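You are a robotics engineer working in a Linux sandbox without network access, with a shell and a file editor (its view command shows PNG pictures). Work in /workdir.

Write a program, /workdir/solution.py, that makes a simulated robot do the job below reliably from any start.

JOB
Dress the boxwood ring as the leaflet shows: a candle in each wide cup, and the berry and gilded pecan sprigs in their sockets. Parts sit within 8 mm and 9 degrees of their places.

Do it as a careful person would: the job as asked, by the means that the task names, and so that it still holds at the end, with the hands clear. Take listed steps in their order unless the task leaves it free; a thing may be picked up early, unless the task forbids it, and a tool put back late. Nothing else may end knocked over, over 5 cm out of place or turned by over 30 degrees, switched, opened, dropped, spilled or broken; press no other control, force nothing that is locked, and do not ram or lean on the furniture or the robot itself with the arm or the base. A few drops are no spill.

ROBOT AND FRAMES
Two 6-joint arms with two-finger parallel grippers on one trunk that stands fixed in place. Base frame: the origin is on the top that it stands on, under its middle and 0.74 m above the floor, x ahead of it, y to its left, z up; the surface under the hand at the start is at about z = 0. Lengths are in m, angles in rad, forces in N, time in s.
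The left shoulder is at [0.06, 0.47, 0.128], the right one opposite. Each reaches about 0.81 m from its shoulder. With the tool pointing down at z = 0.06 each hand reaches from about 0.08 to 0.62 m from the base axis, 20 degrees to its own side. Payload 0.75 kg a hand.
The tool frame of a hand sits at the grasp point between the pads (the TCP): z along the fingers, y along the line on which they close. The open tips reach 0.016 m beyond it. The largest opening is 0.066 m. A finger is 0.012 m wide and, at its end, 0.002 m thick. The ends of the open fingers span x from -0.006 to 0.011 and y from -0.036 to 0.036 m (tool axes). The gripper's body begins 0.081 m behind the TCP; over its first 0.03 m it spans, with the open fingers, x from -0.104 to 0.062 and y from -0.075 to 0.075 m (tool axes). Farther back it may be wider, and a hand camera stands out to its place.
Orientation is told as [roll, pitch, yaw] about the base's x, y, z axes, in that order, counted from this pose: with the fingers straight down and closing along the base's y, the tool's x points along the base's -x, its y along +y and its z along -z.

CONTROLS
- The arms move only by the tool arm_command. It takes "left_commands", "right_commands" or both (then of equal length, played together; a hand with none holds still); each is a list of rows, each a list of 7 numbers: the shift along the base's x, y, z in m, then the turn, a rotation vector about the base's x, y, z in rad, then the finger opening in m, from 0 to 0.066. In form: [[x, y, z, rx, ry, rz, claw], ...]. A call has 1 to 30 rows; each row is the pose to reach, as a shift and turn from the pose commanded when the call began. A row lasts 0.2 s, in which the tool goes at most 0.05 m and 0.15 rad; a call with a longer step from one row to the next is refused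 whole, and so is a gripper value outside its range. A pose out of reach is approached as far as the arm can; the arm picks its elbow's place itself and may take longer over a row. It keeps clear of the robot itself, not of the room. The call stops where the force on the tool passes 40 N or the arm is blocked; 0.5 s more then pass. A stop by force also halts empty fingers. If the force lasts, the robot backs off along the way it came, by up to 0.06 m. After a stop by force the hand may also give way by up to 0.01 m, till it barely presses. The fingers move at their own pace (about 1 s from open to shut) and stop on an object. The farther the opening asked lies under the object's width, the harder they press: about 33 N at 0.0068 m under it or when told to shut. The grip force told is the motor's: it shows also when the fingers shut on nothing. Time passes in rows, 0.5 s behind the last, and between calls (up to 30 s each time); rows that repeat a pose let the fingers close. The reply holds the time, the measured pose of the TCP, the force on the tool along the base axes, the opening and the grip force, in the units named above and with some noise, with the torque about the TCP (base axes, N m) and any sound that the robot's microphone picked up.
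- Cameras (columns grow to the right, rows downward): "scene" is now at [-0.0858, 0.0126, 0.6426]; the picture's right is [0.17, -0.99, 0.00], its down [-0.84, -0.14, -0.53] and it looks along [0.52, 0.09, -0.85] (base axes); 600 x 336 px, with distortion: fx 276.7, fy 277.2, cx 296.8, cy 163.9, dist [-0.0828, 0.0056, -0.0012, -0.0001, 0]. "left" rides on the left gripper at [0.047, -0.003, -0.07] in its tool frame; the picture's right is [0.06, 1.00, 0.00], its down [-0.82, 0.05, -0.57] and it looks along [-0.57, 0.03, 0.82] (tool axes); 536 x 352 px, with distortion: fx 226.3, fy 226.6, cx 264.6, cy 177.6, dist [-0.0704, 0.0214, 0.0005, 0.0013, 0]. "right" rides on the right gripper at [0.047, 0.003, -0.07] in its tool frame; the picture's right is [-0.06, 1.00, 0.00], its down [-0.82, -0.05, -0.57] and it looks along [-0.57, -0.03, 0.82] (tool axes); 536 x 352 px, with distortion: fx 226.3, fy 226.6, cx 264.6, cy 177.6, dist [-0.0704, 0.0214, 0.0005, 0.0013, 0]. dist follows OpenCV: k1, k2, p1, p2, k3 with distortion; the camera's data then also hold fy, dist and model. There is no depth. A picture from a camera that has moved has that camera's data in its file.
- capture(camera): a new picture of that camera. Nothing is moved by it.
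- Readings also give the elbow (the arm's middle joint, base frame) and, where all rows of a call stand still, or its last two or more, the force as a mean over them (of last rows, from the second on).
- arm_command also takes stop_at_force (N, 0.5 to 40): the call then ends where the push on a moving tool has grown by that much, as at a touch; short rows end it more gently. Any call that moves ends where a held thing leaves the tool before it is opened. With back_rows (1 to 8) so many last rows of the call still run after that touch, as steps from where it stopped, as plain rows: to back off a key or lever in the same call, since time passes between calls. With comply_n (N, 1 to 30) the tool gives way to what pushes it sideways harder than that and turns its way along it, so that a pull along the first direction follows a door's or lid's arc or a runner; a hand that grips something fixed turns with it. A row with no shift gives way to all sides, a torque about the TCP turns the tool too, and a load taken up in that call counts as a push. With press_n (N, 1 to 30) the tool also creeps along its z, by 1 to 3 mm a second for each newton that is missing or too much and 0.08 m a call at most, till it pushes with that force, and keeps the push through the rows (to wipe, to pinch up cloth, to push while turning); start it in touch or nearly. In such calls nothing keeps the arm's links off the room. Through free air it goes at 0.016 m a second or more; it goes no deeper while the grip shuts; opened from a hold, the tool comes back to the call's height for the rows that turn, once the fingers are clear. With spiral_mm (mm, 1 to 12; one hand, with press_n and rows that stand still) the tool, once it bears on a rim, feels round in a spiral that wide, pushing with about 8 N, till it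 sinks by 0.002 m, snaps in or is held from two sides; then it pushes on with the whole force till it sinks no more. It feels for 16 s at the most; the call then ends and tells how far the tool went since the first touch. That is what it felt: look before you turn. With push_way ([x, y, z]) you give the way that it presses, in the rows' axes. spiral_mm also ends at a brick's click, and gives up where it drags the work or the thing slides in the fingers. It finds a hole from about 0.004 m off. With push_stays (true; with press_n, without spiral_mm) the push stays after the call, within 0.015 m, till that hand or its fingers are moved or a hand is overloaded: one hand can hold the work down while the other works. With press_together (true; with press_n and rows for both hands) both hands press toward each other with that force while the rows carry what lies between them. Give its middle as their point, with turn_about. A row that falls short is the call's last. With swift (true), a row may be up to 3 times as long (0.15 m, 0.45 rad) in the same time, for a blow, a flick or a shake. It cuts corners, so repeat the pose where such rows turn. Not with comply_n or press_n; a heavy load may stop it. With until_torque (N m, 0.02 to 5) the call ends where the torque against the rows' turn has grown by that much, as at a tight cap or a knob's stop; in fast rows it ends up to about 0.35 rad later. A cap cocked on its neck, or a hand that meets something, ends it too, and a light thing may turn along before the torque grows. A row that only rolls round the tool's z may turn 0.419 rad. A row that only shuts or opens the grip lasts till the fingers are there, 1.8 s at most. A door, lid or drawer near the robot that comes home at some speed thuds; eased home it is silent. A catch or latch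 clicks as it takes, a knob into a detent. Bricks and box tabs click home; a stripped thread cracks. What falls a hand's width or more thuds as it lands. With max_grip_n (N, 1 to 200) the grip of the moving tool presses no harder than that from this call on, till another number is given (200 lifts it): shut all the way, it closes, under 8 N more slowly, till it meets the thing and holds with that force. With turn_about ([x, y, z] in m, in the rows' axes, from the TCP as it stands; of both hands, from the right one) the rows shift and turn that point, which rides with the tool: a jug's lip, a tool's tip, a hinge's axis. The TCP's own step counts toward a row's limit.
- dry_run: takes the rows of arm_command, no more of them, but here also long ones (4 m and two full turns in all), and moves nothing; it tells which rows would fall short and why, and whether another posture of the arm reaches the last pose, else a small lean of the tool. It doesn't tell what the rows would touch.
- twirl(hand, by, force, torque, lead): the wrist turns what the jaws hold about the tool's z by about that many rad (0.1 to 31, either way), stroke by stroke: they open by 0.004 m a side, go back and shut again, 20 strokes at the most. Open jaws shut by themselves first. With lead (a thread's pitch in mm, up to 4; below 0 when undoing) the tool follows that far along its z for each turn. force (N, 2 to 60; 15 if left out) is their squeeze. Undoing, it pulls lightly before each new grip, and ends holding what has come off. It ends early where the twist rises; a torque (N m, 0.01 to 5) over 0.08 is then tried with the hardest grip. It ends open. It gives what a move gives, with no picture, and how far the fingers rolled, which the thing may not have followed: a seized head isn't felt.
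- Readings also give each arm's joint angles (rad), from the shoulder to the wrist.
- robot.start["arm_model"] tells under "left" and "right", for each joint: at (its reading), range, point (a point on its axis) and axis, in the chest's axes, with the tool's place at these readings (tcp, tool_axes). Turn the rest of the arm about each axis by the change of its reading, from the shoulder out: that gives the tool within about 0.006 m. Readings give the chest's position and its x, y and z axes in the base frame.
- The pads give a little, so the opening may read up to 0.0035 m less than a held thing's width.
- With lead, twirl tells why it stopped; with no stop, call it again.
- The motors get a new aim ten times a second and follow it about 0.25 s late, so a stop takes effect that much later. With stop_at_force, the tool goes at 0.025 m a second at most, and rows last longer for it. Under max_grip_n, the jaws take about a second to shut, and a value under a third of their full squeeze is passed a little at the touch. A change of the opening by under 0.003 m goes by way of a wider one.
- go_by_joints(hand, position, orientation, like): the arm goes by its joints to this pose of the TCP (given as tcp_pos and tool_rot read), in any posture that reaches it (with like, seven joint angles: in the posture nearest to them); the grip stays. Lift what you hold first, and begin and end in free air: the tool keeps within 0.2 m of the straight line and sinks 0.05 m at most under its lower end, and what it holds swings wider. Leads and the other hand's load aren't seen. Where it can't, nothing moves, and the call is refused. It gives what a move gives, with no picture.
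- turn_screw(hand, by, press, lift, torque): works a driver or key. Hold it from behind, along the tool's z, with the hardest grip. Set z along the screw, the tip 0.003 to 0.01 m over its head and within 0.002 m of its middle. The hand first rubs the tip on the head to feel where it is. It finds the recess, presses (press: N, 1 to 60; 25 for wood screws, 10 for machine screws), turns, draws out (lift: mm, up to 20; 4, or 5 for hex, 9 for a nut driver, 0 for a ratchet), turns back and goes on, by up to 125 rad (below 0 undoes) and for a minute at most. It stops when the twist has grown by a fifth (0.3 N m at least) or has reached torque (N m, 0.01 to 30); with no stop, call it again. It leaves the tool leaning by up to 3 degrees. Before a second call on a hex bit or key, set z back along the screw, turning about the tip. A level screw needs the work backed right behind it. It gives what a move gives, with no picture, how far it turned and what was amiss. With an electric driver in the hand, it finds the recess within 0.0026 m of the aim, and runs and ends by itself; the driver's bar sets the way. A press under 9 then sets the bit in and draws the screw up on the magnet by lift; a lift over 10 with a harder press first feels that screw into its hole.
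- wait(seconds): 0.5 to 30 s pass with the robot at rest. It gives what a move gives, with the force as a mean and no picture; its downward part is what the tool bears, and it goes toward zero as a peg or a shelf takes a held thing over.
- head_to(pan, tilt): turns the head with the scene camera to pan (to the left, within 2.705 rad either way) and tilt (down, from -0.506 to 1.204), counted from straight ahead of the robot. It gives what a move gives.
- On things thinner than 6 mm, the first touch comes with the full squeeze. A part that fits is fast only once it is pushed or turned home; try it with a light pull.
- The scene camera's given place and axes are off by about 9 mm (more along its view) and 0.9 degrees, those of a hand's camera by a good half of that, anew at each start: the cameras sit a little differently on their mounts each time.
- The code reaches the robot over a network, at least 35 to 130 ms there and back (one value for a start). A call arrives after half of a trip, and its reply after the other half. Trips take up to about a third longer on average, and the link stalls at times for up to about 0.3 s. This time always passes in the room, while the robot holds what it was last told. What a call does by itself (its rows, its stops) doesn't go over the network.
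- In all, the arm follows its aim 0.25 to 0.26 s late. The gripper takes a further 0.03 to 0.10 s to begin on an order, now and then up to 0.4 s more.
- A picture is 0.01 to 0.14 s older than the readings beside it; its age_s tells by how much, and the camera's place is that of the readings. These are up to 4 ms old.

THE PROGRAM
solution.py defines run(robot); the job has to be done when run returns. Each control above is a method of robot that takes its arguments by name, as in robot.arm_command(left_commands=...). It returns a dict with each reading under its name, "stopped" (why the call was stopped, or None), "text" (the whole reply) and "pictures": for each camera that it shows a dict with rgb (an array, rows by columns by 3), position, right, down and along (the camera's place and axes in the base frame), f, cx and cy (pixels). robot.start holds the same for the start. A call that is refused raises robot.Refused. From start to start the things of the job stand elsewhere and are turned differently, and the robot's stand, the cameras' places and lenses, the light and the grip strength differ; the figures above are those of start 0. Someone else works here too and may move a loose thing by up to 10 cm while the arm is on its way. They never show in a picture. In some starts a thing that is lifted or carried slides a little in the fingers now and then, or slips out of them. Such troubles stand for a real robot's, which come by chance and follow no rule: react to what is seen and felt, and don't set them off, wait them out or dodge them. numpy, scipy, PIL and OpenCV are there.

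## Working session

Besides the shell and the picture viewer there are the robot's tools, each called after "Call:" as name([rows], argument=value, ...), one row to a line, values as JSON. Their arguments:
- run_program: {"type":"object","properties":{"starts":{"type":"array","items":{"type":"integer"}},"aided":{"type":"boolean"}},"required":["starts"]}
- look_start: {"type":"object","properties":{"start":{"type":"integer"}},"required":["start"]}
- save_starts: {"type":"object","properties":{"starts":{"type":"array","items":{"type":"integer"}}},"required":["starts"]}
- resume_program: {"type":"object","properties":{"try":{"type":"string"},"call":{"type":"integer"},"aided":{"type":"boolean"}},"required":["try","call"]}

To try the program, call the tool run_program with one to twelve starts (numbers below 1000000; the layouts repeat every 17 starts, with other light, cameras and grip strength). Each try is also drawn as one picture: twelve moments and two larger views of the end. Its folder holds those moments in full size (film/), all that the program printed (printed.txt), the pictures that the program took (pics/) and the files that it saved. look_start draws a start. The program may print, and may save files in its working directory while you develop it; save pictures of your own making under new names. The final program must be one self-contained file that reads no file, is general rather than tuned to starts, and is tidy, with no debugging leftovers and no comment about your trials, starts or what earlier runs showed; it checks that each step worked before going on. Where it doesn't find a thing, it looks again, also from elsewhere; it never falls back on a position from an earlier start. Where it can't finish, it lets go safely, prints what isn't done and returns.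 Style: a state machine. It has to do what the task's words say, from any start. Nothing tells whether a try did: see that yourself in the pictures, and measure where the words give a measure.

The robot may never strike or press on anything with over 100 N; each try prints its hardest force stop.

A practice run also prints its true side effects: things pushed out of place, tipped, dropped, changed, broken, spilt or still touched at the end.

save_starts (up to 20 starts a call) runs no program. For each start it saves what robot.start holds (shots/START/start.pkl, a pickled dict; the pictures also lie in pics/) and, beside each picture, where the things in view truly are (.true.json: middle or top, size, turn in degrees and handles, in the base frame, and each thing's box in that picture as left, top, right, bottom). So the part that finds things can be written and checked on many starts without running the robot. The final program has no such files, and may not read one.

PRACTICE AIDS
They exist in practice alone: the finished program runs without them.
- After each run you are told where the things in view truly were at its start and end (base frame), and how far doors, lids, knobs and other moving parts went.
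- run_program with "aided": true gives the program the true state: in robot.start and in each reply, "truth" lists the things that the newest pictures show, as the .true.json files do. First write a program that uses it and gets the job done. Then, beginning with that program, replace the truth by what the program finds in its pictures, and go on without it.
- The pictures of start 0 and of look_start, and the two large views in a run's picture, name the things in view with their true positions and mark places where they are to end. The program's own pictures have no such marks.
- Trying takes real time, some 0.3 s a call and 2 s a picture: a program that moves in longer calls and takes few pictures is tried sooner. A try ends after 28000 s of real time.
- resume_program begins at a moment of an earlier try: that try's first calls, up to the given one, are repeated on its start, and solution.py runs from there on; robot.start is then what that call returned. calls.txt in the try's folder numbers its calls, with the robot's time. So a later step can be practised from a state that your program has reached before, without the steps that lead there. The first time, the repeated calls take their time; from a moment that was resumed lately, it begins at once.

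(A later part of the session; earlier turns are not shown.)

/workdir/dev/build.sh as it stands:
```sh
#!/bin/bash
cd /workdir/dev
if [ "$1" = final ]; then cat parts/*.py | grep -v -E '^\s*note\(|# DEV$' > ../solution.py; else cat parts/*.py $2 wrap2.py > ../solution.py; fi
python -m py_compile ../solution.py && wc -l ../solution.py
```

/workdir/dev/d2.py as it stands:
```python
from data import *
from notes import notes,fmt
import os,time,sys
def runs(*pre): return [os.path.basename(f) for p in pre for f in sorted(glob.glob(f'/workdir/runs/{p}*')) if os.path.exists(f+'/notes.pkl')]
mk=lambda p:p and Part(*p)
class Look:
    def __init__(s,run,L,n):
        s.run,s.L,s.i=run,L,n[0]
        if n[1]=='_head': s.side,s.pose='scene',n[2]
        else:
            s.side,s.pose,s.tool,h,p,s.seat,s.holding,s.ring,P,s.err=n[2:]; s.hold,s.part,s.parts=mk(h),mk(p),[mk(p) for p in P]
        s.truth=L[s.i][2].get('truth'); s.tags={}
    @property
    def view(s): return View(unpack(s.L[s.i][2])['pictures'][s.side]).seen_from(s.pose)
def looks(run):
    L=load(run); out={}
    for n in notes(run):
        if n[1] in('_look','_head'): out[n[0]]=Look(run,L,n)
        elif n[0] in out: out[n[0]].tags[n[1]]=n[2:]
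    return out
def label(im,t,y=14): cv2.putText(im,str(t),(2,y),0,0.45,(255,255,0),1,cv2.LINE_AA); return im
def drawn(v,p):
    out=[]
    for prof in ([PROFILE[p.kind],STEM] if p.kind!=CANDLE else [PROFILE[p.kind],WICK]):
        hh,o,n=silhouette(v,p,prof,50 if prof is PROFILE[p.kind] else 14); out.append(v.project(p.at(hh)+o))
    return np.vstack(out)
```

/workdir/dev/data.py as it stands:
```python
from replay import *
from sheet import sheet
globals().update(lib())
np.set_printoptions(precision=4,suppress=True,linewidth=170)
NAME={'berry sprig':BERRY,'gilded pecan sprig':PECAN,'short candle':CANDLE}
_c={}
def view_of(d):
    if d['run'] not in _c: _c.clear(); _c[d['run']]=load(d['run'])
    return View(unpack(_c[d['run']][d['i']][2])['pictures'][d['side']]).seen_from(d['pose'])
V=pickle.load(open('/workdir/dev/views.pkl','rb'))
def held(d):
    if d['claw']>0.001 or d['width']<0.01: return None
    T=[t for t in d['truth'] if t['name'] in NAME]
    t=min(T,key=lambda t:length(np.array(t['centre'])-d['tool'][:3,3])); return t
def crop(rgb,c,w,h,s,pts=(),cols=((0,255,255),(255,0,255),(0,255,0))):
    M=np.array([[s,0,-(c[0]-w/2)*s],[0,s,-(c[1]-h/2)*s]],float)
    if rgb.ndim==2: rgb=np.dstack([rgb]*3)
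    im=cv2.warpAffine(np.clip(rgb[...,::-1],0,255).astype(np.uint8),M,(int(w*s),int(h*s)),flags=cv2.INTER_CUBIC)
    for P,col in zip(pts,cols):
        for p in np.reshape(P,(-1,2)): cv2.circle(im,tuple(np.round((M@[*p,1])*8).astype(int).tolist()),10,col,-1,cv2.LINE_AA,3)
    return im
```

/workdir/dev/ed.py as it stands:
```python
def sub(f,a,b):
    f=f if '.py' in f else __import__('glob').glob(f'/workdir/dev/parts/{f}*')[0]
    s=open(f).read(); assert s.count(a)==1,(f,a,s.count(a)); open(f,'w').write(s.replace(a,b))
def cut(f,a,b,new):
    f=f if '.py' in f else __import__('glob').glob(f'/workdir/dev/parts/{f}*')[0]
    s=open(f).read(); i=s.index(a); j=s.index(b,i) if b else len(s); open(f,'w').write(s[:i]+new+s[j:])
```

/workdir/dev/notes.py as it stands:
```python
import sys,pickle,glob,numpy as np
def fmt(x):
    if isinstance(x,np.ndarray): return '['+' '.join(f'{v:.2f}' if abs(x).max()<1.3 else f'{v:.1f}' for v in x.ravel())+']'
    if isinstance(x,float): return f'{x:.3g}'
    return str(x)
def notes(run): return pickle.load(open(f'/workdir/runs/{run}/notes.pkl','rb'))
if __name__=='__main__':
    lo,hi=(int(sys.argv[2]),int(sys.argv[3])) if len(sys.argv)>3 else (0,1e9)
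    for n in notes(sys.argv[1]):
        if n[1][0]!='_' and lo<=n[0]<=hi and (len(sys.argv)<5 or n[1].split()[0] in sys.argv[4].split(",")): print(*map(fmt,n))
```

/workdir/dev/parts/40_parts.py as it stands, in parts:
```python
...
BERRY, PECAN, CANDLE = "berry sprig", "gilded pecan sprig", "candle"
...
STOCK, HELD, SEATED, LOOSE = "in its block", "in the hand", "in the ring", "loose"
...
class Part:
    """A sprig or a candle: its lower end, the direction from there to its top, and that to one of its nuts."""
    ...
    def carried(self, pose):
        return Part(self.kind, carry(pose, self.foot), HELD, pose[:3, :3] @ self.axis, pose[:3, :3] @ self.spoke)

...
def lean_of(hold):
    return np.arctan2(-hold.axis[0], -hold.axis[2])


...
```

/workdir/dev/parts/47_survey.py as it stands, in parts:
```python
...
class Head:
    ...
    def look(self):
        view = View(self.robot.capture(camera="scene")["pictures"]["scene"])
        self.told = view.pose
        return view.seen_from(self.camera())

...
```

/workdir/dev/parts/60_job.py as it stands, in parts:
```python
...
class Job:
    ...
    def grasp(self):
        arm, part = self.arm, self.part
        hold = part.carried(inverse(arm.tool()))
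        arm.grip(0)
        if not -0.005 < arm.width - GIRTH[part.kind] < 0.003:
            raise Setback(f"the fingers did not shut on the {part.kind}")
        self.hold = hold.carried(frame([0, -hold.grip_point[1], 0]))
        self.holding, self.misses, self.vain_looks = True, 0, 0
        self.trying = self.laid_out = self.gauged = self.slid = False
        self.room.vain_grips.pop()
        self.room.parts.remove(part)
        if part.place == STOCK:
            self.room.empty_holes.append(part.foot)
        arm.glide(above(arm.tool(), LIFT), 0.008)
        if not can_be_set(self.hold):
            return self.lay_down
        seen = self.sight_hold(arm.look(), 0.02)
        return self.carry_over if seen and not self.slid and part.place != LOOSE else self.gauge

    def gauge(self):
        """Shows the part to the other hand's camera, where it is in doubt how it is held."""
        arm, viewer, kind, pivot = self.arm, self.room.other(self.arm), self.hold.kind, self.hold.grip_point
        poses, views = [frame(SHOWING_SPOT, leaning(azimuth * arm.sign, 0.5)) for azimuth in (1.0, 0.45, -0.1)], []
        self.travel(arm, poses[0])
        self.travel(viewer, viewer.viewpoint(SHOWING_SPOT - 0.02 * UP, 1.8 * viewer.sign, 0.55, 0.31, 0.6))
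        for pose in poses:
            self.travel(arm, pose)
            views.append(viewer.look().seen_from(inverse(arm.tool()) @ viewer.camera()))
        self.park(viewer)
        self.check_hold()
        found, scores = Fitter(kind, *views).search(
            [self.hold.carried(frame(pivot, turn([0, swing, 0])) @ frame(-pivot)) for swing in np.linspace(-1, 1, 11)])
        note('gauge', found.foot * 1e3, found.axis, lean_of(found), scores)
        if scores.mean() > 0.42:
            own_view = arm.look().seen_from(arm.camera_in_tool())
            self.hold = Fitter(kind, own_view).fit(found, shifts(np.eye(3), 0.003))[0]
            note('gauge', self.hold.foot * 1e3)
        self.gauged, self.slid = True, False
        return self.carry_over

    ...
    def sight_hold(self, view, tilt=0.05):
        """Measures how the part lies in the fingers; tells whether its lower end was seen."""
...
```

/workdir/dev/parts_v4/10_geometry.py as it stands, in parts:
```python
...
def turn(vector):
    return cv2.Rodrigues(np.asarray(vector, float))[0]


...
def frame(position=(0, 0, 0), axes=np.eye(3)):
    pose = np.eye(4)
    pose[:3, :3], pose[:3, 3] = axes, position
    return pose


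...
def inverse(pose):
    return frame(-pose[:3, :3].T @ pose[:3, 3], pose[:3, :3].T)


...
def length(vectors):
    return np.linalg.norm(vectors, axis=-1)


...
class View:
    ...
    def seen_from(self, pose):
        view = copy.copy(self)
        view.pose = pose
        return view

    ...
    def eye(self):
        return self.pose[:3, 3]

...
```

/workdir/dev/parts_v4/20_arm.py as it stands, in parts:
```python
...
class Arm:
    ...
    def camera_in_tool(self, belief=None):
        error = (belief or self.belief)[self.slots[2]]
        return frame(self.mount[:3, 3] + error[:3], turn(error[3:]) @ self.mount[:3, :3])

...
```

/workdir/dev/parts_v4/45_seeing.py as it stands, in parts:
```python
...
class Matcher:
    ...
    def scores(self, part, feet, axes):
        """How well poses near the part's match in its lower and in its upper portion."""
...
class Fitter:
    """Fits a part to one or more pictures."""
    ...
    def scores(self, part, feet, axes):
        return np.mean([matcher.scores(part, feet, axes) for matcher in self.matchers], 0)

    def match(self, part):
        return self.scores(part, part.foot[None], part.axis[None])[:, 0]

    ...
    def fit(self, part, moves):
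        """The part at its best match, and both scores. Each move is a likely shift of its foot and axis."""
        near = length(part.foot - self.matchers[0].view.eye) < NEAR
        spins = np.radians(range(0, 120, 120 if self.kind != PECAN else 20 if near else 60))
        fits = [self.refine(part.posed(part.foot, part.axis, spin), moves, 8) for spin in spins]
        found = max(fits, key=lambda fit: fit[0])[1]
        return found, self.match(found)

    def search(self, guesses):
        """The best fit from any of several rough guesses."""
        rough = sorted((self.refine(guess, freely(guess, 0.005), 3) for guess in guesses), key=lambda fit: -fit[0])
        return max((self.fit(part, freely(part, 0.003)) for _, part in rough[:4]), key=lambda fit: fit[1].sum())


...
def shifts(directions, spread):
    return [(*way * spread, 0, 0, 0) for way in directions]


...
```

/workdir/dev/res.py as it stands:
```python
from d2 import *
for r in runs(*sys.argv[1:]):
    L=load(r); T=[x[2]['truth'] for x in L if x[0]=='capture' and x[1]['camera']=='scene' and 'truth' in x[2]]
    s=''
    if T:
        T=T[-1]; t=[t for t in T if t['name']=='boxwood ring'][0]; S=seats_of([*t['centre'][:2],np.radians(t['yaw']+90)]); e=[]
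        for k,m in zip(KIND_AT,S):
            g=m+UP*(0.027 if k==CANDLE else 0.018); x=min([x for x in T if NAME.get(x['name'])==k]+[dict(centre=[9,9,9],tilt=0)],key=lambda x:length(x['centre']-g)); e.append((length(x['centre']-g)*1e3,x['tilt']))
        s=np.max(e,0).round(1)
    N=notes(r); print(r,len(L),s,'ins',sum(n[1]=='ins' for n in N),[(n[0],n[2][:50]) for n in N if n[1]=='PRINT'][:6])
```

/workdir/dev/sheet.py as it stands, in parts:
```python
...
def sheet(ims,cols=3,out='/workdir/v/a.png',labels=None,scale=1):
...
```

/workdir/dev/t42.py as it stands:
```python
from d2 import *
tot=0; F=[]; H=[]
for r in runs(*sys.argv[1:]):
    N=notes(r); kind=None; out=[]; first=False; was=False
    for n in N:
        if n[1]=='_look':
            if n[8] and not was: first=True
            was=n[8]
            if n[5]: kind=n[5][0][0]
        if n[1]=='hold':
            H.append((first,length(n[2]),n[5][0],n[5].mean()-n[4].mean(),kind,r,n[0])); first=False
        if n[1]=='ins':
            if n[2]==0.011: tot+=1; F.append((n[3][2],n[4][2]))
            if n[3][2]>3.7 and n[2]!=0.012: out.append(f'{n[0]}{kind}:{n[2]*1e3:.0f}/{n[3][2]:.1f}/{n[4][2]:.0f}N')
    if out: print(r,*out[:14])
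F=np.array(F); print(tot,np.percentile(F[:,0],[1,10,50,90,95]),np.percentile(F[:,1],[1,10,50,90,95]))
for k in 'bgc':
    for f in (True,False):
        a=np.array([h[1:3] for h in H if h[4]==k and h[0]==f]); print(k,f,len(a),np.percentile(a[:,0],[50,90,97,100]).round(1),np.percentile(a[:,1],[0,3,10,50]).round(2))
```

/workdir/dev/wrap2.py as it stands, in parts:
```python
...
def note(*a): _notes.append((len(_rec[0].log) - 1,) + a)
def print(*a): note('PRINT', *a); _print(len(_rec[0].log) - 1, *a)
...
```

```bash
cd /workdir/dev; ./build.sh dev; cat > t43.py <<'E'
from d2 import *
for r in runs(*sys.argv[1:]):
    N=notes(r); K=looks(r); truth=None
    for n in N:
        if n[1]=='FAULT turn': truth=n[3]
        if n[1]=='plan': truth=None
        if n[1]=='gauge' and len(n)>3: g=n
        if n[1]=='gauge' and len(n)==3:
            l=K[n[0]]; F=Fitter(l.hold.kind,l.view.seen_from(inverse(l.tool)@l.pose))
            new=F.fit(Part(l.hold.kind,n[2]/1e3,HELD,g[3]),shifts(np.eye(3),0.0005))
            old=F.match(l.hold)
            print(r[:3],r[9:],n[0],l.hold.kind[0],fmt(g[5]),'own old',fmt(old),'new',fmt(new[1]),'d',round(length(n[2]-l.hold.foot*1e3)),'' if truth is None else f'err {length(truth-l.hold.foot*1e3):.0f}->{length(truth-n[2]):.0f}')
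E
python t43.py 025 026 027
```

```text
1678 ../solution.py
026 10 346 g [0.45 0.56] own old [0.62 1.01] new [0.57 0.84] d 3 
026 10 366 g [0.44 0.55] own old [0.61 0.88] new [0.54 0.86] d 3 
026 10 386 g [0.36 0.55] own old [0.00 0.72] new [0.67 0.84] d 5 
026 10 443 g [0.67 0.51] own old [-0.07 0.51] new [0.04 0.83] d 28 err 23->5
026 10 590 c [0.55 0.56] own old [0.55 0.60] new [0.67 0.74] d 4 
026 12 267 g [0.65 0.62] own old [-0.19 0.44] new [0.12 0.70] d 29 err 27->8
026 12 363 g [0.67 0.67] own old [-0.24 0.63] new [0.43 0.88] d 24 err 19->6
026 12 435 g [0.46 0.57] own old [0.68 0.92] new [0.76 0.75] d 4 
026 14 239 g [0.64 0.57] own old [-0.08 0.69] new [0.31 1.04] d 24 err 26->4
026 14 360 g [0.56 0.62] own old [0.78 0.71] new [0.77 0.91] d 5 
026 14 437 c [0.49 0.51] own old [0.18 0.24] new [0.42 0.42] d 16 err 21->8
026 14 589 c [0.47 0.46] own old [0.56 0.61] new [0.45 0.50] d 3 
026 15 140 b [0.46 0.46] own old [-0.11 0.75] new [0.45 0.78] d 21 err 19->4
026 16 172 g [0.67 0.60] own old [-0.21 0.43] new [-0.02 0.82] d 18 err 16->3
026 16 339 g [0.58 0.53] own old [0.63 0.73] new [0.61 0.74] d 0 
026 16 473 c [0.46 0.50] own old [0.61 0.62] new [0.51 0.52] d 1 
026 16 579 c [0.49 0.52] own old [0.39 0.39] new [0.53 0.52] d 6 
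026 16 660 c [0.49 0.52] own old [0.59 0.60] new [0.59 0.59] d 2 
026 16 739 c [0.46 0.47] own old [0.58 0.60] new [0.62 0.63] d 3 
026 16 891 c [0.35 0.35] own old [0.28 0.31] new [0.53 0.52] d 14 
026 7 63 b [0.36 0.50] own old [-0.26 0.72] new [0.39 0.82] d 12 err 13->2
026 7 338 g [0.63 0.58] own old [-0.03 0.61] new [0.74 0.86] d 5 
026 7 381 c [0.57 0.56] own old [0.01 0.01] new [0.56 0.58] d 32 err 32->0
026 7 531 c [0.54 0.54] own old [0.72 0.83] new [0.50 0.53] d 1 
026 9 172 g [0.59 0.61] own old [-0.15 0.72] new [0.47 0.94] d 22 err 20->2
026 9 233 g [0.56 0.59] own old [0.30 0.93] new [0.29 0.91] d 6 err 7->2
026 9 253 g [0.59 0.60] own old [0.24 0.95] new [0.26 0.97] d 5 err 7->2
026 9 486 g [0.54 0.52] own old [0.56 0.70] new [0.68 0.67] d 6 err 10->4
027 3002 79 b [0.60 0.40] own old [0.41 0.76] new [0.40 0.73] d 2 
027 3002 235 g [0.62 0.51] own old [0.37 0.80] new [0.49 0.68] d 3 
027 3002 300 g [0.65 0.53] own old [-0.09 0.90] new [0.37 0.89] d 4 
027 3012 335 b [0.25 0.60] own old [0.59 0.66] new [-0.14 0.66] d 22 
027 3012 407 b [0.32 0.59] own old [0.29 0.73] new [0.37 0.59] d 8 
027 3012 478 b [0.25 0.57] own old [0.53 0.78] new [0.42 0.41] d 10 
027 3012 548 b [0.35 0.62] own old [0.59 0.73] new [0.31 0.60] d 11 
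027 3012 593 b [0.24 0.60] own old [-0.25 0.77] new [-0.01 0.69] d 54 
027 3012 638 b [0.33 0.59] own old [0.45 0.69] new [-0.04 0.59] d 21 
027 3013 187 g [0.64 0.55] own old [0.41 0.91] new [0.48 0.98] d 2 
027 3013 232 g [0.60 0.54] own old [-0.20 0.88] new [0.62 0.92] d 5 
```

```bash
cd /workdir/dev; cat > t44.py <<'E'
from d2 import *
ims=[]
for r in runs(*sys.argv[1:]):
    N=notes(r); K=looks(r); truth=None
    for n in N:
        if n[1]=='FAULT turn': truth=n[3]
        if n[1]=='plan': truth=None
        if n[1]=='gauge' and len(n)==3 and (truth is not None or '3012' in r):
            l=K[n[0]]; v=l.view.seen_from(inverse(l.tool)@l.pose); F=Fitter(l.hold.kind,v); pivot=l.hold.grip_point
            f,s=F.search([l.hold.carried(frame(pivot, turn([0, swing, 0])) @ frame(-pivot)) for swing in np.linspace(-0.6, 0.6, 7)])
            print(r[:3],r[9:],n[0],l.hold.kind[0],fmt(s),fmt(f.foot*1e3),round(lean_of(f),2),'d',round(length(f.foot-l.hold.foot)*1e3),'' if truth is None else f'err {length(truth-f.foot*1e3):.0f}')
            if l.hold.kind==BERRY: ims.append(label(crop(v.rgb,(265,125),150,250,1.25,[drawn(v,f)[::2]]),f'{r[9:]} {n[0]}'))
sheet(ims,8)
E
python t44.py 026 027
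```

```text
026 10 443 g [0.27 0.93] [-0.7 1.8 58.3] -0.06 d 32 err 10
026 12 267 g [0.49 0.94] [7.6 11.3 65.2] 0.09 d 28 err 12
026 12 363 g [0.38 1.01] [14.4 -0.6 64.6] 0.2 d 20 err 1
026 14 239 g [0.32 1.05] [8.7 -2.3 61.5] 0.11 d 24 err 4
026 14 437 c [0.63 0.71] [54.8 -0.5 56.6] 0.8 d 19 err 3
026 15 140 b [0.47 0.78] [12.2 0.5 65.9] 0.18 d 22 err 5
026 16 172 g [0.28 0.84] [1.9 -6.4 65.5] -0.01 d 32 err 17
026 7 63 b [0.39 0.82] [21.0 -0.4 62.2] 0.32 d 13 err 2
026 7 381 c [0.53 0.52] [5.2 0.1 81.8] 0.09 d 36 err 8
026 9 172 g [0.50 0.84] [13.4 -1.2 63.1] 0.15 d 20 err 2
026 9 233 g [0.31 1.00] [9.0 -5.8 64.3] 0.1 d 0 err 7
026 9 253 g [0.31 1.01] [11.3 -5.5 63.6] 0.15 d 2 err 6
026 9 486 g [0.62 0.86] [55.8 -0.3 36.3] 1.03 d 3 err 11
027 3012 335 b [0.64 0.70] [52.9 3.5 32.6] 1.09 d 1 
027 3012 407 b [0.44 0.74] [39.1 -0.3 57.0] 0.73 d 5 
027 3012 478 b [0.57 0.78] [29.2 3.0 60.1] 0.49 d 2 
027 3012 548 b [0.64 0.74] [53.3 0.4 33.5] 1.07 d 1 
027 3012 593 b [0.53 0.79] [-1.7 -2.9 66.2] 0.02 d 34 
027 3012 638 b [0.62 0.75] [47.9 -0.3 40.7] 0.93 d 1 
```

View /workdir/v/a.png

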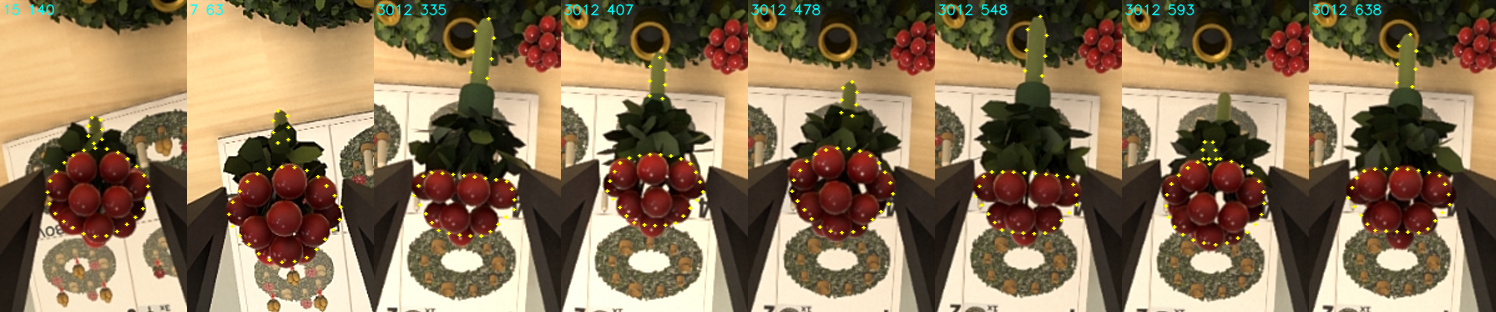

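```bash
cd /workdir/dev; python - <<'E'
from ed import *
cut('60',"        if scores.mean() > 0.42:\n            own_view","        self.gauged, self.slid = True, False",'''        own = Fitter(kind, arm.look().seen_from(arm.camera_in_tool()))
        found, proof = own.fit(found, shifts(np.eye(3), 0.003))
        note('gauge', found.foot * 1e3)
        if scores.min() > 0.34 and proof.mean() > own.match(self.hold).mean():
            self.hold = found
''')
sub('60',"if seen and not self.slid and part.place != LOOSE else","if seen and not self.slid else")
sub('60',"""        seen = self.sight_hold(arm.look(), 0.02)
        return self.carry_over if seen and not self.slid else self.gauge""","""        return self.carry_over if self.sight_hold(arm.look(), 0.03) and not self.slid else self.gauge""")
E
./build.sh dev; python notes.py 027_start3002 425 622 plan,hold,mouth,ins,ver,PRINT | cut -c1-110 | head -64
```

```text
1678 ../solution.py
425 ins -0.001 [1.14 -0.12 0.59] [-0.3 0.5 6.2] (0, 0)
428 ver 6 [0.6 -2.7 -4.5] [0.60 0.65]
434 plan left 0 46.9 0.52 70 [55.9]
437 plan left 0 46.9 0.52 70 [54.9]
447 hold [-0.03 -0.09 0.32] [0.03 0.18] [0.83 0.90] [0.83 0.94]
449 hold [-0.19 0.08 0.18] [0.03 0.46] [0.76 0.84] [0.78 0.86]
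449 mouth [-1.9 1.6 0.0] 0.7706996
452 hold [-0.03 -0.01 0.14] [-0.22 0.51] [0.67 0.73] [0.68 0.74]
452 mouth [0.60 -0.80 0.00] 0.6067367
454 hold [-0.15 0.07 -0.16] [0.67 -0.46] [0.69 0.77] [0.71 0.78]
455 ins 0.011 [1.1 -1.3 5.6] [-0.1 2.8 8.4] (0, 0)
458 hold [-1.2 1.6 0.4] [0.75 -1.14] [0.50 0.56] [0.66 0.72]
458 mouth [-0.80 -0.10 0.00] 0.6097007
462 hold [-0.24 0.30 0.10] [1.5 -1.6] [0.72 0.78] [0.68 0.79]
463 ins 0.011 [2.0 -1.6 5.8] [-0.8 1.9 9.4] (0, 0)
466 hold [-1.9 1.9 0.2] [1.4 -1.1] [0.48 0.51] [0.67 0.73]
466 mouth [-0.80 0.60 0.00] 0.54716974
469 hold [-0.05 0.05 -0.27] [0.19 -0.24] [0.71 0.76] [0.72 0.77]
470 ins 0.011 [0.90 -0.91 0.76] [1.1 -1.6 3.1] (0, 0)
471 ins 0.005 [1.2 -1.0 1.6] [1.0 -1.6 2.0] (0, 0)
472 ins -0.001 [1.0 -0.7 2.4] [0.3 1.8 1.5] (0, 0)
475 ver 0 [-0.7 0.1 -3.1] [0.66 0.64]
513 plan left 3 23.2 0.68 90 [-158.7]
570 plan left 3 31.5 0.64 70 [104.3]
582 hold [0.17 -0.15 0.12] [-0.03 0.28] [0.78 0.84] [0.79 0.87]
585 hold [-0.07 -0.09 -0.05] [-0.06 0.42] [0.71 0.80] [0.76 0.84]
585 mouth [-1.2 3.0 0.0] 0.7120644
588 hold [0.22 -0.30 -0.61] [0.35 -0.16] [0.62 0.70] [0.65 0.72]
588 mouth [-2.2 2.0 0.0] 0.3602397
595 hold [0.15 -0.22 -0.42] [0.30 -0.67] [0.69 0.79] [0.73 0.81]
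602 ins 0.011 [0.1 -0.9 4.2] [0.8 1.8 7.3] (0, 0)
605 hold [0.03 -0.05 -0.44] [0.30 0.10] [0.61 0.70] [0.66 0.74]
605 mouth [-2.2 1.3 0.0] 0.35522527
612 hold [-0.02 0.10 -0.34] [0.24 -0.40] [0.65 0.75] [0.68 0.77]
613 ins 0.011 [0.30 0.61 0.05] [-0.8 -0.6 3.2] (0, 0)
614 ins 0.005 [0.24 0.36 0.75] [1.9 -1.6 2.2] (0, 0)
615 ins -0.001 [0.00 0.43 0.15] [1.1 0.1 2.4] (0, 0)
618 ver 3 [-0.1 0.0 -2.6] [0.61 0.64]
```

Call:
run_program(starts=[3012,3009,3011,3014,3016,3001,3003,3005,3006,3007])

```text
start 3012: the program ran to its end; ended at 581 s after 404 calls; force stops 0; side effects: none; picture: runs/028_start3012/film.png
truly, at the start (base frame, m): boxwood ring middle [0.268, -0.017, 0.023], turned -81.0 degrees; berry sprig middle [0.115, -0.247, 0.046], turned -60.0 degrees; berry sprig middle [0.153, -0.311, 0.046], turned -60.0 degrees; berry sprig middle [0.19, -0.375, 0.046], turned -60.0 degrees; gilded pecan sprig middle [0.179, -0.21, 0.046], turned -60.0 degrees; gilded pecan sprig middle [0.216, -0.274, 0.046], turned -60.0 degrees; gilded pecan sprig middle [0.254, -0.337, 0.046], turned -60.0 degrees; short candle middle [0.274, 0.349, 0.055], turned -103.0 degrees; short candle middle [0.259, 0.283, 0.055], turned -103.0 degrees; short candle middle [0.243, 0.216, 0.055], turned -103.0 degrees; candle ring leaflet middle [0.536, -0.112, 0.133], turned -85.0 degrees; candle block middle [0.259, 0.283, 0.013], turned -103.0 degrees; sprig block middle [0.185, -0.292, 0.013], turned -60.0 degrees
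truly, at the end (base frame, m): boxwood ring middle [0.268, -0.017, 0.023], turned -81.0 degrees; berry sprig middle [0.325, 0.049, 0.064], turned 0.0 degrees; berry sprig middle [0.182, 0.001, 0.064], turned 29.0 degrees; berry sprig middle [0.296, -0.095, 0.064], turned 40.0 degrees; gilded pecan sprig middle [0.194, -0.056, 0.064], turned -60.0 degrees; gilded pecan sprig middle [0.341, -0.061, 0.064], turned -80.0 degrees; gilded pecan sprig middle [0.272, 0.069, 0.064], turned -105.0 degrees; short candle middle [0.236, -0.096, 0.073], turned -107.0 degrees; short candle middle [0.352, -0.004, 0.073], turned -46.0 degrees; short candle middle [0.214, 0.05, 0.073], turned -38.0 degrees; candle block middle [0.257, 0.284, 0.013], turned -103.0 degrees; sprig block middle [0.184, -0.293, 0.013], turned -60.0 degrees; candle ring leaflet middle [0.536, -0.112, 0.133], turned -85.0 degrees

start 3009: the program ran to its end; ended at 565 s after 434 calls; force stops 0; side effects: none; picture: runs/028_start3009/film.png
truly, at the start (base frame, m): boxwood ring middle [0.256, 0.002, 0.023], turned -95.0 degrees; berry sprig middle [0.264, -0.256, 0.046], turned -64.0 degrees; berry sprig middle [0.297, -0.322, 0.046], turned -64.0 degrees; berry sprig middle [0.33, -0.388, 0.046], turned -64.0 degrees; gilded pecan sprig middle [0.33, -0.223, 0.046], turned -64.0 degrees; gilded pecan sprig middle [0.363, -0.289, 0.046], turned -64.0 degrees; gilded pecan sprig middle [0.396, -0.355, 0.046], turned -64.0 degrees; short candle middle [0.296, 0.322, 0.055], turned -68.0 degrees; short candle middle [0.322, 0.259, 0.055], turned -68.0 degrees; short candle middle [0.348, 0.196, 0.055], turned -68.0 degrees; sprig block middle [0.33, -0.305, 0.013], turned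 -64.0 degrees; candle ring leaflet middle [0.546, 0.084, 0.133], turned -88.0 degrees; candle block middle [0.322, 0.259, 0.013], turned -68.0 degrees
truly, at the end (base frame, m): boxwood ring middle [0.256, 0.002, 0.023], turned -95.0 degrees; berry sprig middle [0.261, -0.083, 0.064], turned -48.0 degrees; berry sprig middle [0.182, 0.039, 0.064], turned -34.0 degrees; berry sprig middle [0.327, 0.051, 0.064], turned -49.0 degrees; gilded pecan sprig middle [0.175, -0.019, 0.064], turned -31.0 degrees; gilded pecan sprig middle [0.316, -0.059, 0.064], turned -101.0 degrees; gilded pecan sprig middle [0.279, 0.084, 0.064], turned -118.0 degrees; short candle middle [0.208, -0.068, 0.073], turned -87.0 degrees; short candle middle [0.341, -0.006, 0.073], turned -47.0 degrees; short candle middle [0.221, 0.08, 0.073], turned -76.0 degrees; sprig block middle [0.329, -0.306, 0.013], turned -64.0 degrees; candle block middle [0.321, 0.26, 0.013], turned -67.0 degrees; candle ring leaflet middle [0.546, 0.084, 0.133], turned -88.0 degrees

start 3011: the program ran to its end; ended at 427 s after 332 calls; force stops 0; side effects: none; picture: runs/028_start3011/film.png
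truly, at the start (base frame, m): boxwood ring middle [0.306, 0.026, 0.023], turned -95.0 degrees; berry sprig middle [0.209, -0.183, 0.046], turned -106.0 degrees; berry sprig middle [0.189, -0.254, 0.046], turned -106.0 degrees; berry sprig middle [0.168, -0.325, 0.046], turned -106.0 degrees; gilded pecan sprig middle [0.28, -0.203, 0.046], turned -106.0 degrees; gilded pecan sprig middle [0.26, -0.274, 0.046], turned -106.0 degrees; gilded pecan sprig middle [0.239, -0.346, 0.046], turned -106.0 degrees; short candle middle [0.251, 0.366, 0.055], turned -86.0 degrees; short candle middle [0.255, 0.298, 0.055], turned -86.0 degrees; short candle middle [0.26, 0.23, 0.055], turned -86.0 degrees; sprig block middle [0.224, -0.264, 0.013], turned -106.0 degrees; candle ring leaflet middle [0.589, -0.024, 0.133], turned -88.0 degrees; candle block middle [0.255, 0.298, 0.013], turned -86.0 degrees
truly, at the end (base frame, m): boxwood ring middle [0.306, 0.026, 0.023], turned -95.0 degrees; berry sprig middle [0.23, 0.06, 0.064], turned -80.0 degrees; berry sprig middle [0.376, 0.076, 0.064], turned -96.0 degrees; berry sprig middle [0.312, -0.058, 0.064], turned -36.0 degrees; gilded pecan sprig middle [0.327, 0.107, 0.064], turned -131.0 degrees; gilded pecan sprig middle [0.366, -0.033, 0.064], turned -127.0 degrees; gilded pecan sprig middle [0.226, 0.004, 0.064], turned -29.0 degrees; short candle middle [0.391, 0.019, 0.073], turned -79.0 degrees; short candle middle [0.258, -0.044, 0.073], turned -25.0 degrees; short candle middle [0.27, 0.103, 0.073], turned -49.0 degrees; candle block middle [0.253, 0.299, 0.013], turned -86.0 degrees; sprig block middle [0.224, -0.265, 0.013], turned -106.0 degrees; cracker bridge middle [0.145, -0.69, 0.012], turned -84.0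 degrees

start 3014: the program ran to its end; ended at 470 s after 352 calls; force stops 0; side effects: none; picture: runs/028_start3014/film.png
truly, at the start (base frame, m): boxwood ring middle [0.282, 0.012, 0.023], turned -87.0 degrees; berry sprig middle [0.181, -0.224, 0.046], turned -68.0 degrees; berry sprig middle [0.209, -0.292, 0.046], turned -68.0 degrees; berry sprig middle [0.237, -0.361, 0.046], turned -68.0 degrees; gilded pecan sprig middle [0.249, -0.196, 0.046], turned -68.0 degrees; gilded pecan sprig middle [0.277, -0.264, 0.046], turned -68.0 degrees; gilded pecan sprig middle [0.305, -0.333, 0.046], turned -68.0 degrees; short candle middle [0.234, 0.338, 0.055], turned -113.0 degrees; short candle middle [0.208, 0.275, 0.055], turned -113.0 degrees; short candle middle [0.181, 0.213, 0.055], turned -113.0 degrees; candle ring leaflet middle [0.528, -0.059, 0.133], turned -89.0 degrees; sprig block middle [0.243, -0.278, 0.013], turned -68.0 degrees; candle block middle [0.208, 0.275, 0.013], turned -113.0 degrees
truly, at the end (base frame, m): boxwood ring middle [0.282, 0.012, 0.023], turned -87.0 degrees; berry sprig middle [0.346, 0.07, 0.064], turned -94.0 degrees; berry sprig middle [0.201, 0.037, 0.064], turned -84.0 degrees; berry sprig middle [0.302, -0.071, 0.064], turned -98.0 degrees; gilded pecan sprig middle [0.204, -0.022, 0.064], turned -51.0 degrees; gilded pecan sprig middle [0.351, -0.038, 0.064], turned -72.0 degrees; gilded pecan sprig middle [0.292, 0.096, 0.064], turned -102.0 degrees; short candle middle [0.244, -0.064, 0.073], turned -90.0 degrees; short candle middle [0.235, 0.083, 0.073], turned -37.0 degrees; short candle middle [0.367, 0.017, 0.073], turned -160.0 degrees; sprig block middle [0.243, -0.278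, 0.013], turned -68.0 degrees; candle block middle [0.207, 0.276, 0.013], turned -113.0 degrees; candle ring leaflet middle [0.528, -0.059, 0.133], turned -89.0 degrees

start 3016: the program ran to its end; ended at 438 s after 335 calls; force stops 0; side effects: none; picture: runs/028_start3016/film.png
truly, at the start (base frame, m): boxwood ring middle [0.239, 0.045, 0.023], turned -80.0 degrees; berry sprig middle [0.261, -0.147, 0.046], turned -88.0 degrees; berry sprig middle [0.263, -0.221, 0.046], turned -88.0 degrees; berry sprig middle [0.266, -0.295, 0.046], turned -88.0 degrees; gilded pecan sprig middle [0.335, -0.144, 0.046], turned -88.0 degrees; gilded pecan sprig middle [0.337, -0.218, 0.046], turned -88.0 degrees; gilded pecan sprig middle [0.34, -0.292, 0.046], turned -88.0 degrees; short candle middle [0.402, 0.38, 0.055], turned -121.0 degrees; short candle middle [0.366, 0.322, 0.055], turned -121.0 degrees; short candle middle [0.331, 0.264, 0.055], turned -121.0 degrees; sprig block middle [0.3, -0.219, 0.013], turned -88.0 degrees; candle ring leaflet middle [0.573, 0.098, 0.133], turned -89.0 degrees; candle block middle [0.366, 0.322, 0.013], turned -121.0 degrees
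truly, at the end (base frame, m): boxwood ring middle [0.239, 0.045, 0.023], turned -80.0 degrees; berry sprig middle [0.266, -0.034, 0.064], turned -81.0 degrees; berry sprig middle [0.155, 0.06, 0.064], turned -59.0 degrees; berry sprig middle [0.294, 0.112, 0.064], turned -60.0 degrees; gilded pecan sprig middle [0.165, 0.004, 0.064], turned -61.0 degrees; gilded pecan sprig middle [0.313, 0.002, 0.064], turned -85.0 degrees; gilded pecan sprig middle [0.24, 0.131, 0.064], turned -95.0 degrees; short candle middle [0.21, -0.035, 0.073], turned -172.0 degrees; short candle middle [0.323, 0.059, 0.073], turned -113.0 degrees; short candle middle [0.185, 0.111, 0.073], turned -90.0 degrees; candle block middle [0.365, 0.323, 0.013], turned -122.0 degrees; sprig block middle [0.3, -0.22, 0.013], turned -88.0 degrees; cracker bridge middle [0.145, -0.69, 0.012], turned -84.0 degrees; candle ring leaflet middle [0.573, 0.098, 0.133], turned -89.0 degrees

start 3001: the program ran to its end; ended at 746 s after 526 calls; force stops 0; side effects: none; picture: runs/028_start3001/film.png
truly, at the start (base frame, m): boxwood ring middle [0.21, -0.009, 0.023], turned -96.0 degrees; berry sprig middle [0.288, -0.232, 0.046], turned -86.0 degrees; berry sprig middle [0.293, -0.305, 0.046], turned -86.0 degrees; berry sprig middle [0.298, -0.379, 0.046], turned -86.0 degrees; gilded pecan sprig middle [0.361, -0.226, 0.046], turned -86.0 degrees; gilded pecan sprig middle [0.367, -0.3, 0.046], turned -86.0 degrees; gilded pecan sprig middle [0.372, -0.374, 0.046], turned -86.0 degrees; short candle middle [0.337, 0.327, 0.055], turned -71.0 degrees; short candle middle [0.358, 0.263, 0.055], turned -71.0 degrees; short candle middle [0.38, 0.198, 0.055], turned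 -71.0 degrees; sprig block middle [0.33, -0.303, 0.013], turned -86.0 degrees; candle ring leaflet middle [0.575, 0.061, 0.133], turned -90.0 degrees; candle block middle [0.358, 0.263, 0.013], turned -71.0 degrees
truly, at the end (base frame, m): boxwood ring middle [0.21, -0.009, 0.023], turned -96.0 degrees; berry sprig middle [0.215, -0.094, 0.064], turned -65.0 degrees; berry sprig middle [0.136, 0.028, 0.064], turned -40.0 degrees; berry sprig middle [0.283, 0.038, 0.064], turned -48.0 degrees; gilded pecan sprig middle [0.129, -0.027, 0.064], turned -45.0 degrees; gilded pecan sprig middle [0.271, -0.069, 0.064], turned 50.0 degrees; gilded pecan sprig middle [0.235, 0.072, 0.064], turned -100.0 degrees; short candle middle [0.295, -0.018, 0.073], turned -76.0 degrees; short candle middle [0.176, 0.068, 0.073], turned -87.0 degrees; short candle middle [0.16, -0.077, 0.073], turned -55.0 degrees; sprig block middle [0.329, -0.303, 0.013], turned -86.0 degrees; candle block middle [0.358, 0.263, 0.013], turned -71.0 degrees

start 3003: the program ran to its end; ended at 1085 s after 788 calls; force stops 0; side effects: none; picture: runs/028_start3003/film.png
truly, at the start (base frame, m): boxwood ring middle [0.228, -0.014, 0.023], turned -100.0 degrees; berry sprig middle [0.251, -0.251, 0.046], turned -68.0 degrees; berry sprig middle [0.279, -0.319, 0.046], turned -68.0 degrees; berry sprig middle [0.307, -0.388, 0.046], turned -68.0 degrees; gilded pecan sprig middle [0.319, -0.223, 0.046], turned -68.0 degrees; gilded pecan sprig middle [0.347, -0.291, 0.046], turned -68.0 degrees; gilded pecan sprig middle [0.376, -0.36, 0.046], turned -68.0 degrees; short candle middle [0.156, 0.319, 0.055], turned -86.0 degrees; short candle middle [0.161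, 0.251, 0.055], turned -86.0 degrees; short candle middle [0.166, 0.183, 0.055], turned -86.0 degrees; candle ring leaflet middle [0.552, 0.05, 0.133], turned -95.0 degrees; sprig block middle [0.313, -0.305, 0.013], turned -68.0 degrees; candle block middle [0.161, 0.251, 0.013], turned -86.0 degrees
truly, at the end (base frame, m): boxwood ring middle [0.228, -0.014, 0.023], turned -100.0 degrees; berry sprig middle [0.154, 0.027, 0.064], turned -37.0 degrees; berry sprig middle [0.301, 0.029, 0.064], turned -30.0 degrees; berry sprig middle [0.226, -0.1, 0.064], turned -19.0 degrees; gilded pecan sprig middle [0.145, -0.027, 0.064], turned -32.0 degrees; gilded pecan sprig middle [0.285, -0.078, 0.064], turned 65.0 degrees; gilded pecan sprig middle [0.258, 0.066, 0.064], turned -76.0 degrees; short candle middle [0.199, 0.066, 0.073], turned 125.0 degrees; short candle middle [0.312, -0.029, 0.073], turned -163.0 degrees; short candle middle [0.173, -0.079, 0.073], turned -166.0 degrees; sprig block middle [0.312, -0.305, 0.013], turned -68.0 degrees; candle block middle [0.161, 0.252, 0.013], turned -86.0 degrees

start 3005: the program ran to its end; ended at 479 s after 379 calls; force stops 0; side effects: none; picture: runs/028_start3005/film.png
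truly, at the start (base frame, m): boxwood ring middle [0.256, 0.032, 0.023], turned -89.0 degrees; berry sprig middle [0.2, -0.221, 0.046], turned -101.0 degrees; berry sprig middle [0.186, -0.294, 0.046], turned -101.0 degrees; berry sprig middle [0.173, -0.366, 0.046], turned -101.0 degrees; gilded pecan sprig middle [0.273, -0.235, 0.046], turned -101.0 degrees; gilded pecan sprig middle [0.259, -0.307, 0.046], turned -101.0 degrees; gilded pecan sprig middle [0.245, -0.38, 0.046], turned -101.0 degrees; short candle middle [0.22, 0.378, 0.055], turned -78.0 degrees; short candle middle [0.235, 0.311, 0.055], turned -78.0 degrees; short candle middle [0.249, 0.245, 0.055], turned -78.0 degrees; candle ring leaflet middle [0.57, -0.018, 0.133], turned -93.0 degrees; sprig block middle [0.223, -0.3, 0.013], turned -101.0 degrees; candle block middle [0.235, 0.311, 0.013], turned -78.0 degrees
truly, at the end (base frame, m): boxwood ring middle [0.256, 0.032, 0.023], turned -89.0 degrees; berry sprig middle [0.321, 0.085, 0.064], turned -87.0 degrees; berry sprig middle [0.176, 0.059, 0.064], turned -13.0 degrees; berry sprig middle [0.272, -0.051, 0.064], turned 161.0 degrees; gilded pecan sprig middle [0.269, 0.117, 0.064], turned -143.0 degrees; gilded pecan sprig middle [0.321, -0.024, 0.064], turned -120.0 degrees; gilded pecan sprig middle [0.177, 0.002, 0.064], turned -94.0 degrees; short candle middle [0.212, 0.105, 0.073], turned -28.0 degrees; short candle middle [0.214, -0.043, 0.073], turned -61.0 degrees; short candle middle [0.341, 0.032, 0.073], turned -9.0 degrees; candle block middle [0.233, 0.312, 0.013], turned -77.0 degrees; sprig block middle [0.222, -0.301, 0.013], turned -101.0 degrees

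start 3006: the program ran to its end; ended at 462 s after 343 calls; force stops 0; side effects: none; picture: runs/028_start3006/film.png
truly, at the start (base frame, m): boxwood ring middle [0.211, 0.011, 0.023], turned -81.0 degrees; berry sprig middle [0.248, -0.243, 0.046], turned -71.0 degrees; berry sprig middle [0.272, -0.313, 0.046], turned -71.0 degrees; berry sprig middle [0.296, -0.383, 0.046], turned -71.0 degrees; gilded pecan sprig middle [0.318, -0.219, 0.046], turned -71.0 degrees; gilded pecan sprig middle [0.342, -0.289, 0.046], turned -71.0 degrees; gilded pecan sprig middle [0.366, -0.359, 0.046], turned -71.0 degrees; short candle middle [0.319, 0.326, 0.055], turned -127.0 degrees; short candle middle [0.278, 0.272, 0.055], turned -127.0 degrees; short candle middle [0.237, 0.218, 0.055], turned -127.0 degrees; sprig block middle [0.307, -0.301, 0.013], turned -71.0 degrees; candle block middle [0.278, 0.272, 0.013], turned -127.0 degrees; candle ring leaflet middle [0.578, 0.044, 0.133], turned -89.0 degrees
truly, at the end (base frame, m): boxwood ring middle [0.211, 0.011, 0.023], turned -81.0 degrees; berry sprig middle [0.238, -0.069, 0.064], turned -55.0 degrees; berry sprig middle [0.129, 0.028, 0.064], turned -33.0 degrees; berry sprig middle [0.267, 0.075, 0.064], turned -22.0 degrees; gilded pecan sprig middle [0.137, -0.031, 0.064], turned -35.0 degrees; gilded pecan sprig middle [0.283, -0.033, 0.064], turned -76.0 degrees; gilded pecan sprig middle [0.211, 0.095, 0.064], turned -84.0 degrees; short candle middle [0.181, -0.069, 0.073], turned -144.0 degrees; short candle middle [0.295, 0.024, 0.073], turned -123.0 degrees; short candle middle [0.157, 0.077, 0.073], turned -72.0 degrees; sprig block middle [0.307, -0.301, 0.013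], turned -71.0 degrees; candle block middle [0.277, 0.273, 0.013], turned -127.0 degrees

start 3007: the program ran to its end; ended at 456 s after 327 calls; force stops 0; side effects: none; picture: runs/028_start3007/film.png
truly, at the start (base frame, m): boxwood ring middle [0.244, 0.041, 0.023], turned -78.0 degrees; berry sprig middle [0.195, -0.153, 0.046], turned -98.0 degrees; berry sprig middle [0.184, -0.226, 0.046], turned -98.0 degrees; berry sprig middle [0.173, -0.299, 0.046], turned -98.0 degrees; gilded pecan sprig middle [0.268, -0.163, 0.046], turned -98.0 degrees; gilded pecan sprig middle [0.258, -0.237, 0.046], turned -98.0 degrees; gilded pecan sprig middle [0.247, -0.31, 0.046], turned -98.0 degrees; short candle middle [0.362, 0.425, 0.055], turned -106.0 degrees; short candle middle [0.343, 0.359, 0.055], turned -106.0 degrees; short candle middle [0.325, 0.294, 0.055], turned -106.0 degrees; candle ring leaflet middle [0.557, 0.074, 0.133], turned -80.0 degrees; sprig block middle [0.221, -0.231, 0.013], turned -98.0 degrees; candle block middle [0.343, 0.359, 0.013], turned -106.0 degrees
truly, at the end (base frame, m): boxwood ring middle [0.244, 0.041, 0.023], turned -78.0 degrees; berry sprig middle [0.16, 0.052, 0.064], turned -79.0 degrees; berry sprig middle [0.298, 0.11, 0.064], turned -92.0 degrees; berry sprig middle [0.275, -0.04, 0.064], turned -35.0 degrees; gilded pecan sprig middle [0.17, -0.003, 0.064], turned -78.0 degrees; gilded pecan sprig middle [0.319, 0.001, 0.064], turned -111.0 degrees; gilded pecan sprig middle [0.243, 0.127, 0.064], turned -113.0 degrees; short candle middle [0.217, -0.04, 0.073], turned -162.0 degrees; short candle middle [0.326, 0.059, 0.073], turned -101.0 degrees; short candle middle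 [0.187, 0.105, 0.073], turned -96.0 degrees; candle block middle [0.343, 0.359, 0.013], turned -106.0 degrees; sprig block middle [0.221, -0.232, 0.013], turned -98.0 degrees; cracker bridge middle [0.145, -0.69, 0.012], turned -84.0 degrees; candle ring leaflet middle [0.557, 0.074, 0.133], turned -80.0 degrees
```

```bash
cd /workdir/dev; rm -rf parts_v5; cp -r parts parts_v5; ls /workdir/runs/028_start3003; python res.py 028 | cut -c1-200; python t42.py 028 | cut -c1-260; python notes.py 028_start3003 0 800 gauge,hold,ver,PRINT | awk '$2!="hold" || 1' | cut -c1-100 | sed -n '16,75p'
```

```text
calls.txt
film
film.png
log.pkl
notes.pkl
pics
printed.txt
solution.py
028_start3001 527  ins 39 [(196, 'retake'), (235, 'retake'), (357, 'retake'), (396, 'retake')]
028_start3003 789  ins 54 [(194, 'retake'), (254, 'retake'), (299, 'retake'), (342, 'retake'), (397, 'retake'), (442, 'retake')]
028_start3005 380  ins 27 []
028_start3006 344  ins 28 []
028_start3007 328  ins 28 []
028_start3009 435  ins 37 [(119, 'retake'), (200, 'retake')]
028_start3011 333  ins 27 []
028_start3012 405  ins 30 [(264, 'retake')]
028_start3014 353  ins 28 []
028_start3016 336  ins 27 []
028_start3006 265c:11/4.8/7N
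028_start3007 66b:11/4.4/2N
028_start3009 98b:11/8.0/9N 105b:11/8.3/9N 413c:11/4.0/8N 418c:11/4.4/7N
028_start3014 177g:11/3.8/3N
113 [-5.2949 -1.6081 -0.3148  1.3131  3.9161] [0.4  1.42 2.3  3.46 4.66]
b True 32 [1.7 2.7 3.  4.3] [0.44 0.46 0.5  0.57]
b False 105 [0.6 1.2 1.6 2.7] [0.34 0.4  0.43 0.52]
g True 44 [1.8 4.  5.1 6.1] [0.22 0.24 0.36 0.53]
g False 148 [0.5 1.4 2.3 7.1] [0.15 0.25 0.28 0.45]
c True 30 [1.3 2.  3.1 3.5] [0.58 0.58 0.61 0.68]
c False 96 [0.4 1.  1.9 3.1] [0.58 0.63 0.67 0.73]
159 hold [2.2 1.3 -0.3] [0.50 0.32] [0.21 0.84] [0.59 0.99]
161 hold [0.01 -0.14 -0.02] [0.06 0.06] [0.40 0.88] [0.42 0.91]
165 hold [-0.76 0.25 0.75] [-1.8 -0.2] [0.28 0.90] [0.27 0.95]
169 hold [0.30 -0.04 0.10] [-0.75 0.09] [0.25 0.91] [0.26 0.94]
180 gauge [29.5 -0.5 54.6] [-0.51 0.01 -0.86] 0.534 [0.63 0.57]
181 gauge [29.1 -0.2 56.9]
183 hold [-0.52 -0.15 -0.06] [-0.66 0.15] [0.37 0.90] [0.42 0.99]
186 hold [-0.23 0.14 -0.09] [-0.64 -0.06] [0.32 0.93] [0.35 0.97]
188 hold [0.16 -0.19 0.11] [-0.78 0.09] [0.25 0.91] [0.27 0.97]
194 ver 2 [-1.0 -1.0 2.7] [0.95 0.95]
194 PRINT retake
215 hold [-0.37 -0.85 -0.66] [0.35 0.54] [0.18 0.91] [0.43 1.00]
217 hold [0.03 0.02 -0.21] [-0.01 -0.18] [0.42 0.95] [0.44 0.95]
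220 hold [0.27 -0.06 -0.32] [-0.37 0.18] [0.36 0.94] [0.37 0.95]
225 hold [0.29 -0.05 -0.33] [-0.50 -0.03] [0.33 0.98] [0.34 0.99]
236 gauge [31.7 -2.5 56.8] [-0.54 0.07 -0.84] 0.566 [0.56 0.54]
237 gauge [32.2 -1.7 63.5]
239 hold [-0.13 -0.16 -0.28] [0.27 -0.38] [0.42 0.99] [0.48 0.98]
243 hold [-0.19 -0.03 -0.37] [0.27 -0.09] [0.36 0.97] [0.42 1.00]
248 hold [0.32 -0.21 -0.33] [-0.35 0.17] [0.34 0.98] [0.35 1.00]
254 ver 2 [0.43 -0.95 1.27] [0.96 0.96]
254 PRINT retake
271 hold [0.9 1.5 2.5] [-1.4 -1.1] [-0.06 0.75] [0.37 0.94]
281 gauge [29.2 0.4 53.7] [-0.51 -0.02 -0.86] 0.535 [0.63 0.54]
282 gauge [29.1 1.5 54.4]
284 hold [-1.6 -0.0 1.1] [0.94 -0.35] [0.33 0.86] [0.36 0.89]
289 hold [-0.51 0.05 0.64] [-0.28 0.06] [0.30 0.87] [0.31 0.92]
293 hold [0.03 -0.15 -0.05] [-0.00 0.46] [0.33 0.87] [0.34 0.89]
299 ver 2 [-3.5 0.7 1.9] [0.98 0.98]
299 PRINT retake
313 hold [3.9 -1.3 -0.1] [-1.9 1.0] [-0.26 0.82] [0.25 0.99]
323 gauge [25.1 -2.5 55.7] [-0.47 0.04 -0.88] 0.488 [0.61 0.54]
324 gauge [26.2 -1.9 59.0]
326 hold [0.01 0.06 0.12] [-0.09 0.03] [0.36 0.96] [0.36 0.97]
329 hold [-0.34 0.23 0.23] [-1.07 -0.47] [0.29 0.95] [0.33 0.98]
336 hold [0.10 0.18 0.85] [-1.3 -0.3] [0.21 0.96] [0.21 0.99]
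342 ver 2 [-1.1 -0.8 1.9] [1.03 1.03]
342 PRINT retake
360 hold [1.4 1.0 -0.1] [-0.56 -0.80] [0.09 0.82] [0.45 0.91]
362 hold [-0.19 0.02 0.23] [0.88 -0.72] [0.37 0.87] [0.38 0.89]
365 hold [0.33 -0.11 -0.04] [0.47 -0.25] [0.34 0.88] [0.35 0.89]
369 hold [-0.26 0.10 0.64] [-0.12 -0.34] [0.39 0.89] [0.38 0.91]
380 gauge [30.2 0.8 54.1] [-0.49 -0.01 -0.87] 0.517 [0.62 0.54]
381 gauge [30.6 1.0 55.3]
383 hold [0.05 0.09 -0.34] [0.03 -0.48] [0.45 0.88] [0.48 0.89]
386 hold [0.85 -0.15 -0.89] [0.14 -0.27] [0.35 0.86] [0.37 0.91]
391 hold [0.61 -0.15 -0.44] [-0.66 0.09] [0.35 0.92] [0.36 0.94]
397 ver 2 [0.16 -1.00 1.05] [0.88 0.88]
397 PRINT retake
412 hold [-0.2 2.7 1.5] [-1.2 -2.1] [-0.09 0.88] [0.36 0.89]
422 gauge [30.9 2.5 52.9] [-0.48 -0.06 -0.88] 0.5 [0.61 0.53]
423 gauge [31.3 2.6 56.4]
425 hold [-1.24 0.01 0.84] [1.6 -0.5] [0.35 0.79] [0.42 0.84]
429 hold [0.01 -0.37 -0.12] [0.20 1.13] [0.38 0.84] [0.43 0.90]
436 hold [-0.4 -0.1 1.3] [0.71 0.08] [0.26 0.84] [0.27 0.88]
442 ver 2 [1.0 3.4 2.7] [0.82 0.82]
442 PRINT retake
458 hold [-2.0 -4.2 -0.2] [2.2 3.7] [-0.15 0.75] [0.39 0.88]
468 gauge [32.5 -5.2 53.8] [-0.56 0.12 -0.82] 0.598 [0.63 0.58]
469 gauge [32.3 -5.3 60.6]
```

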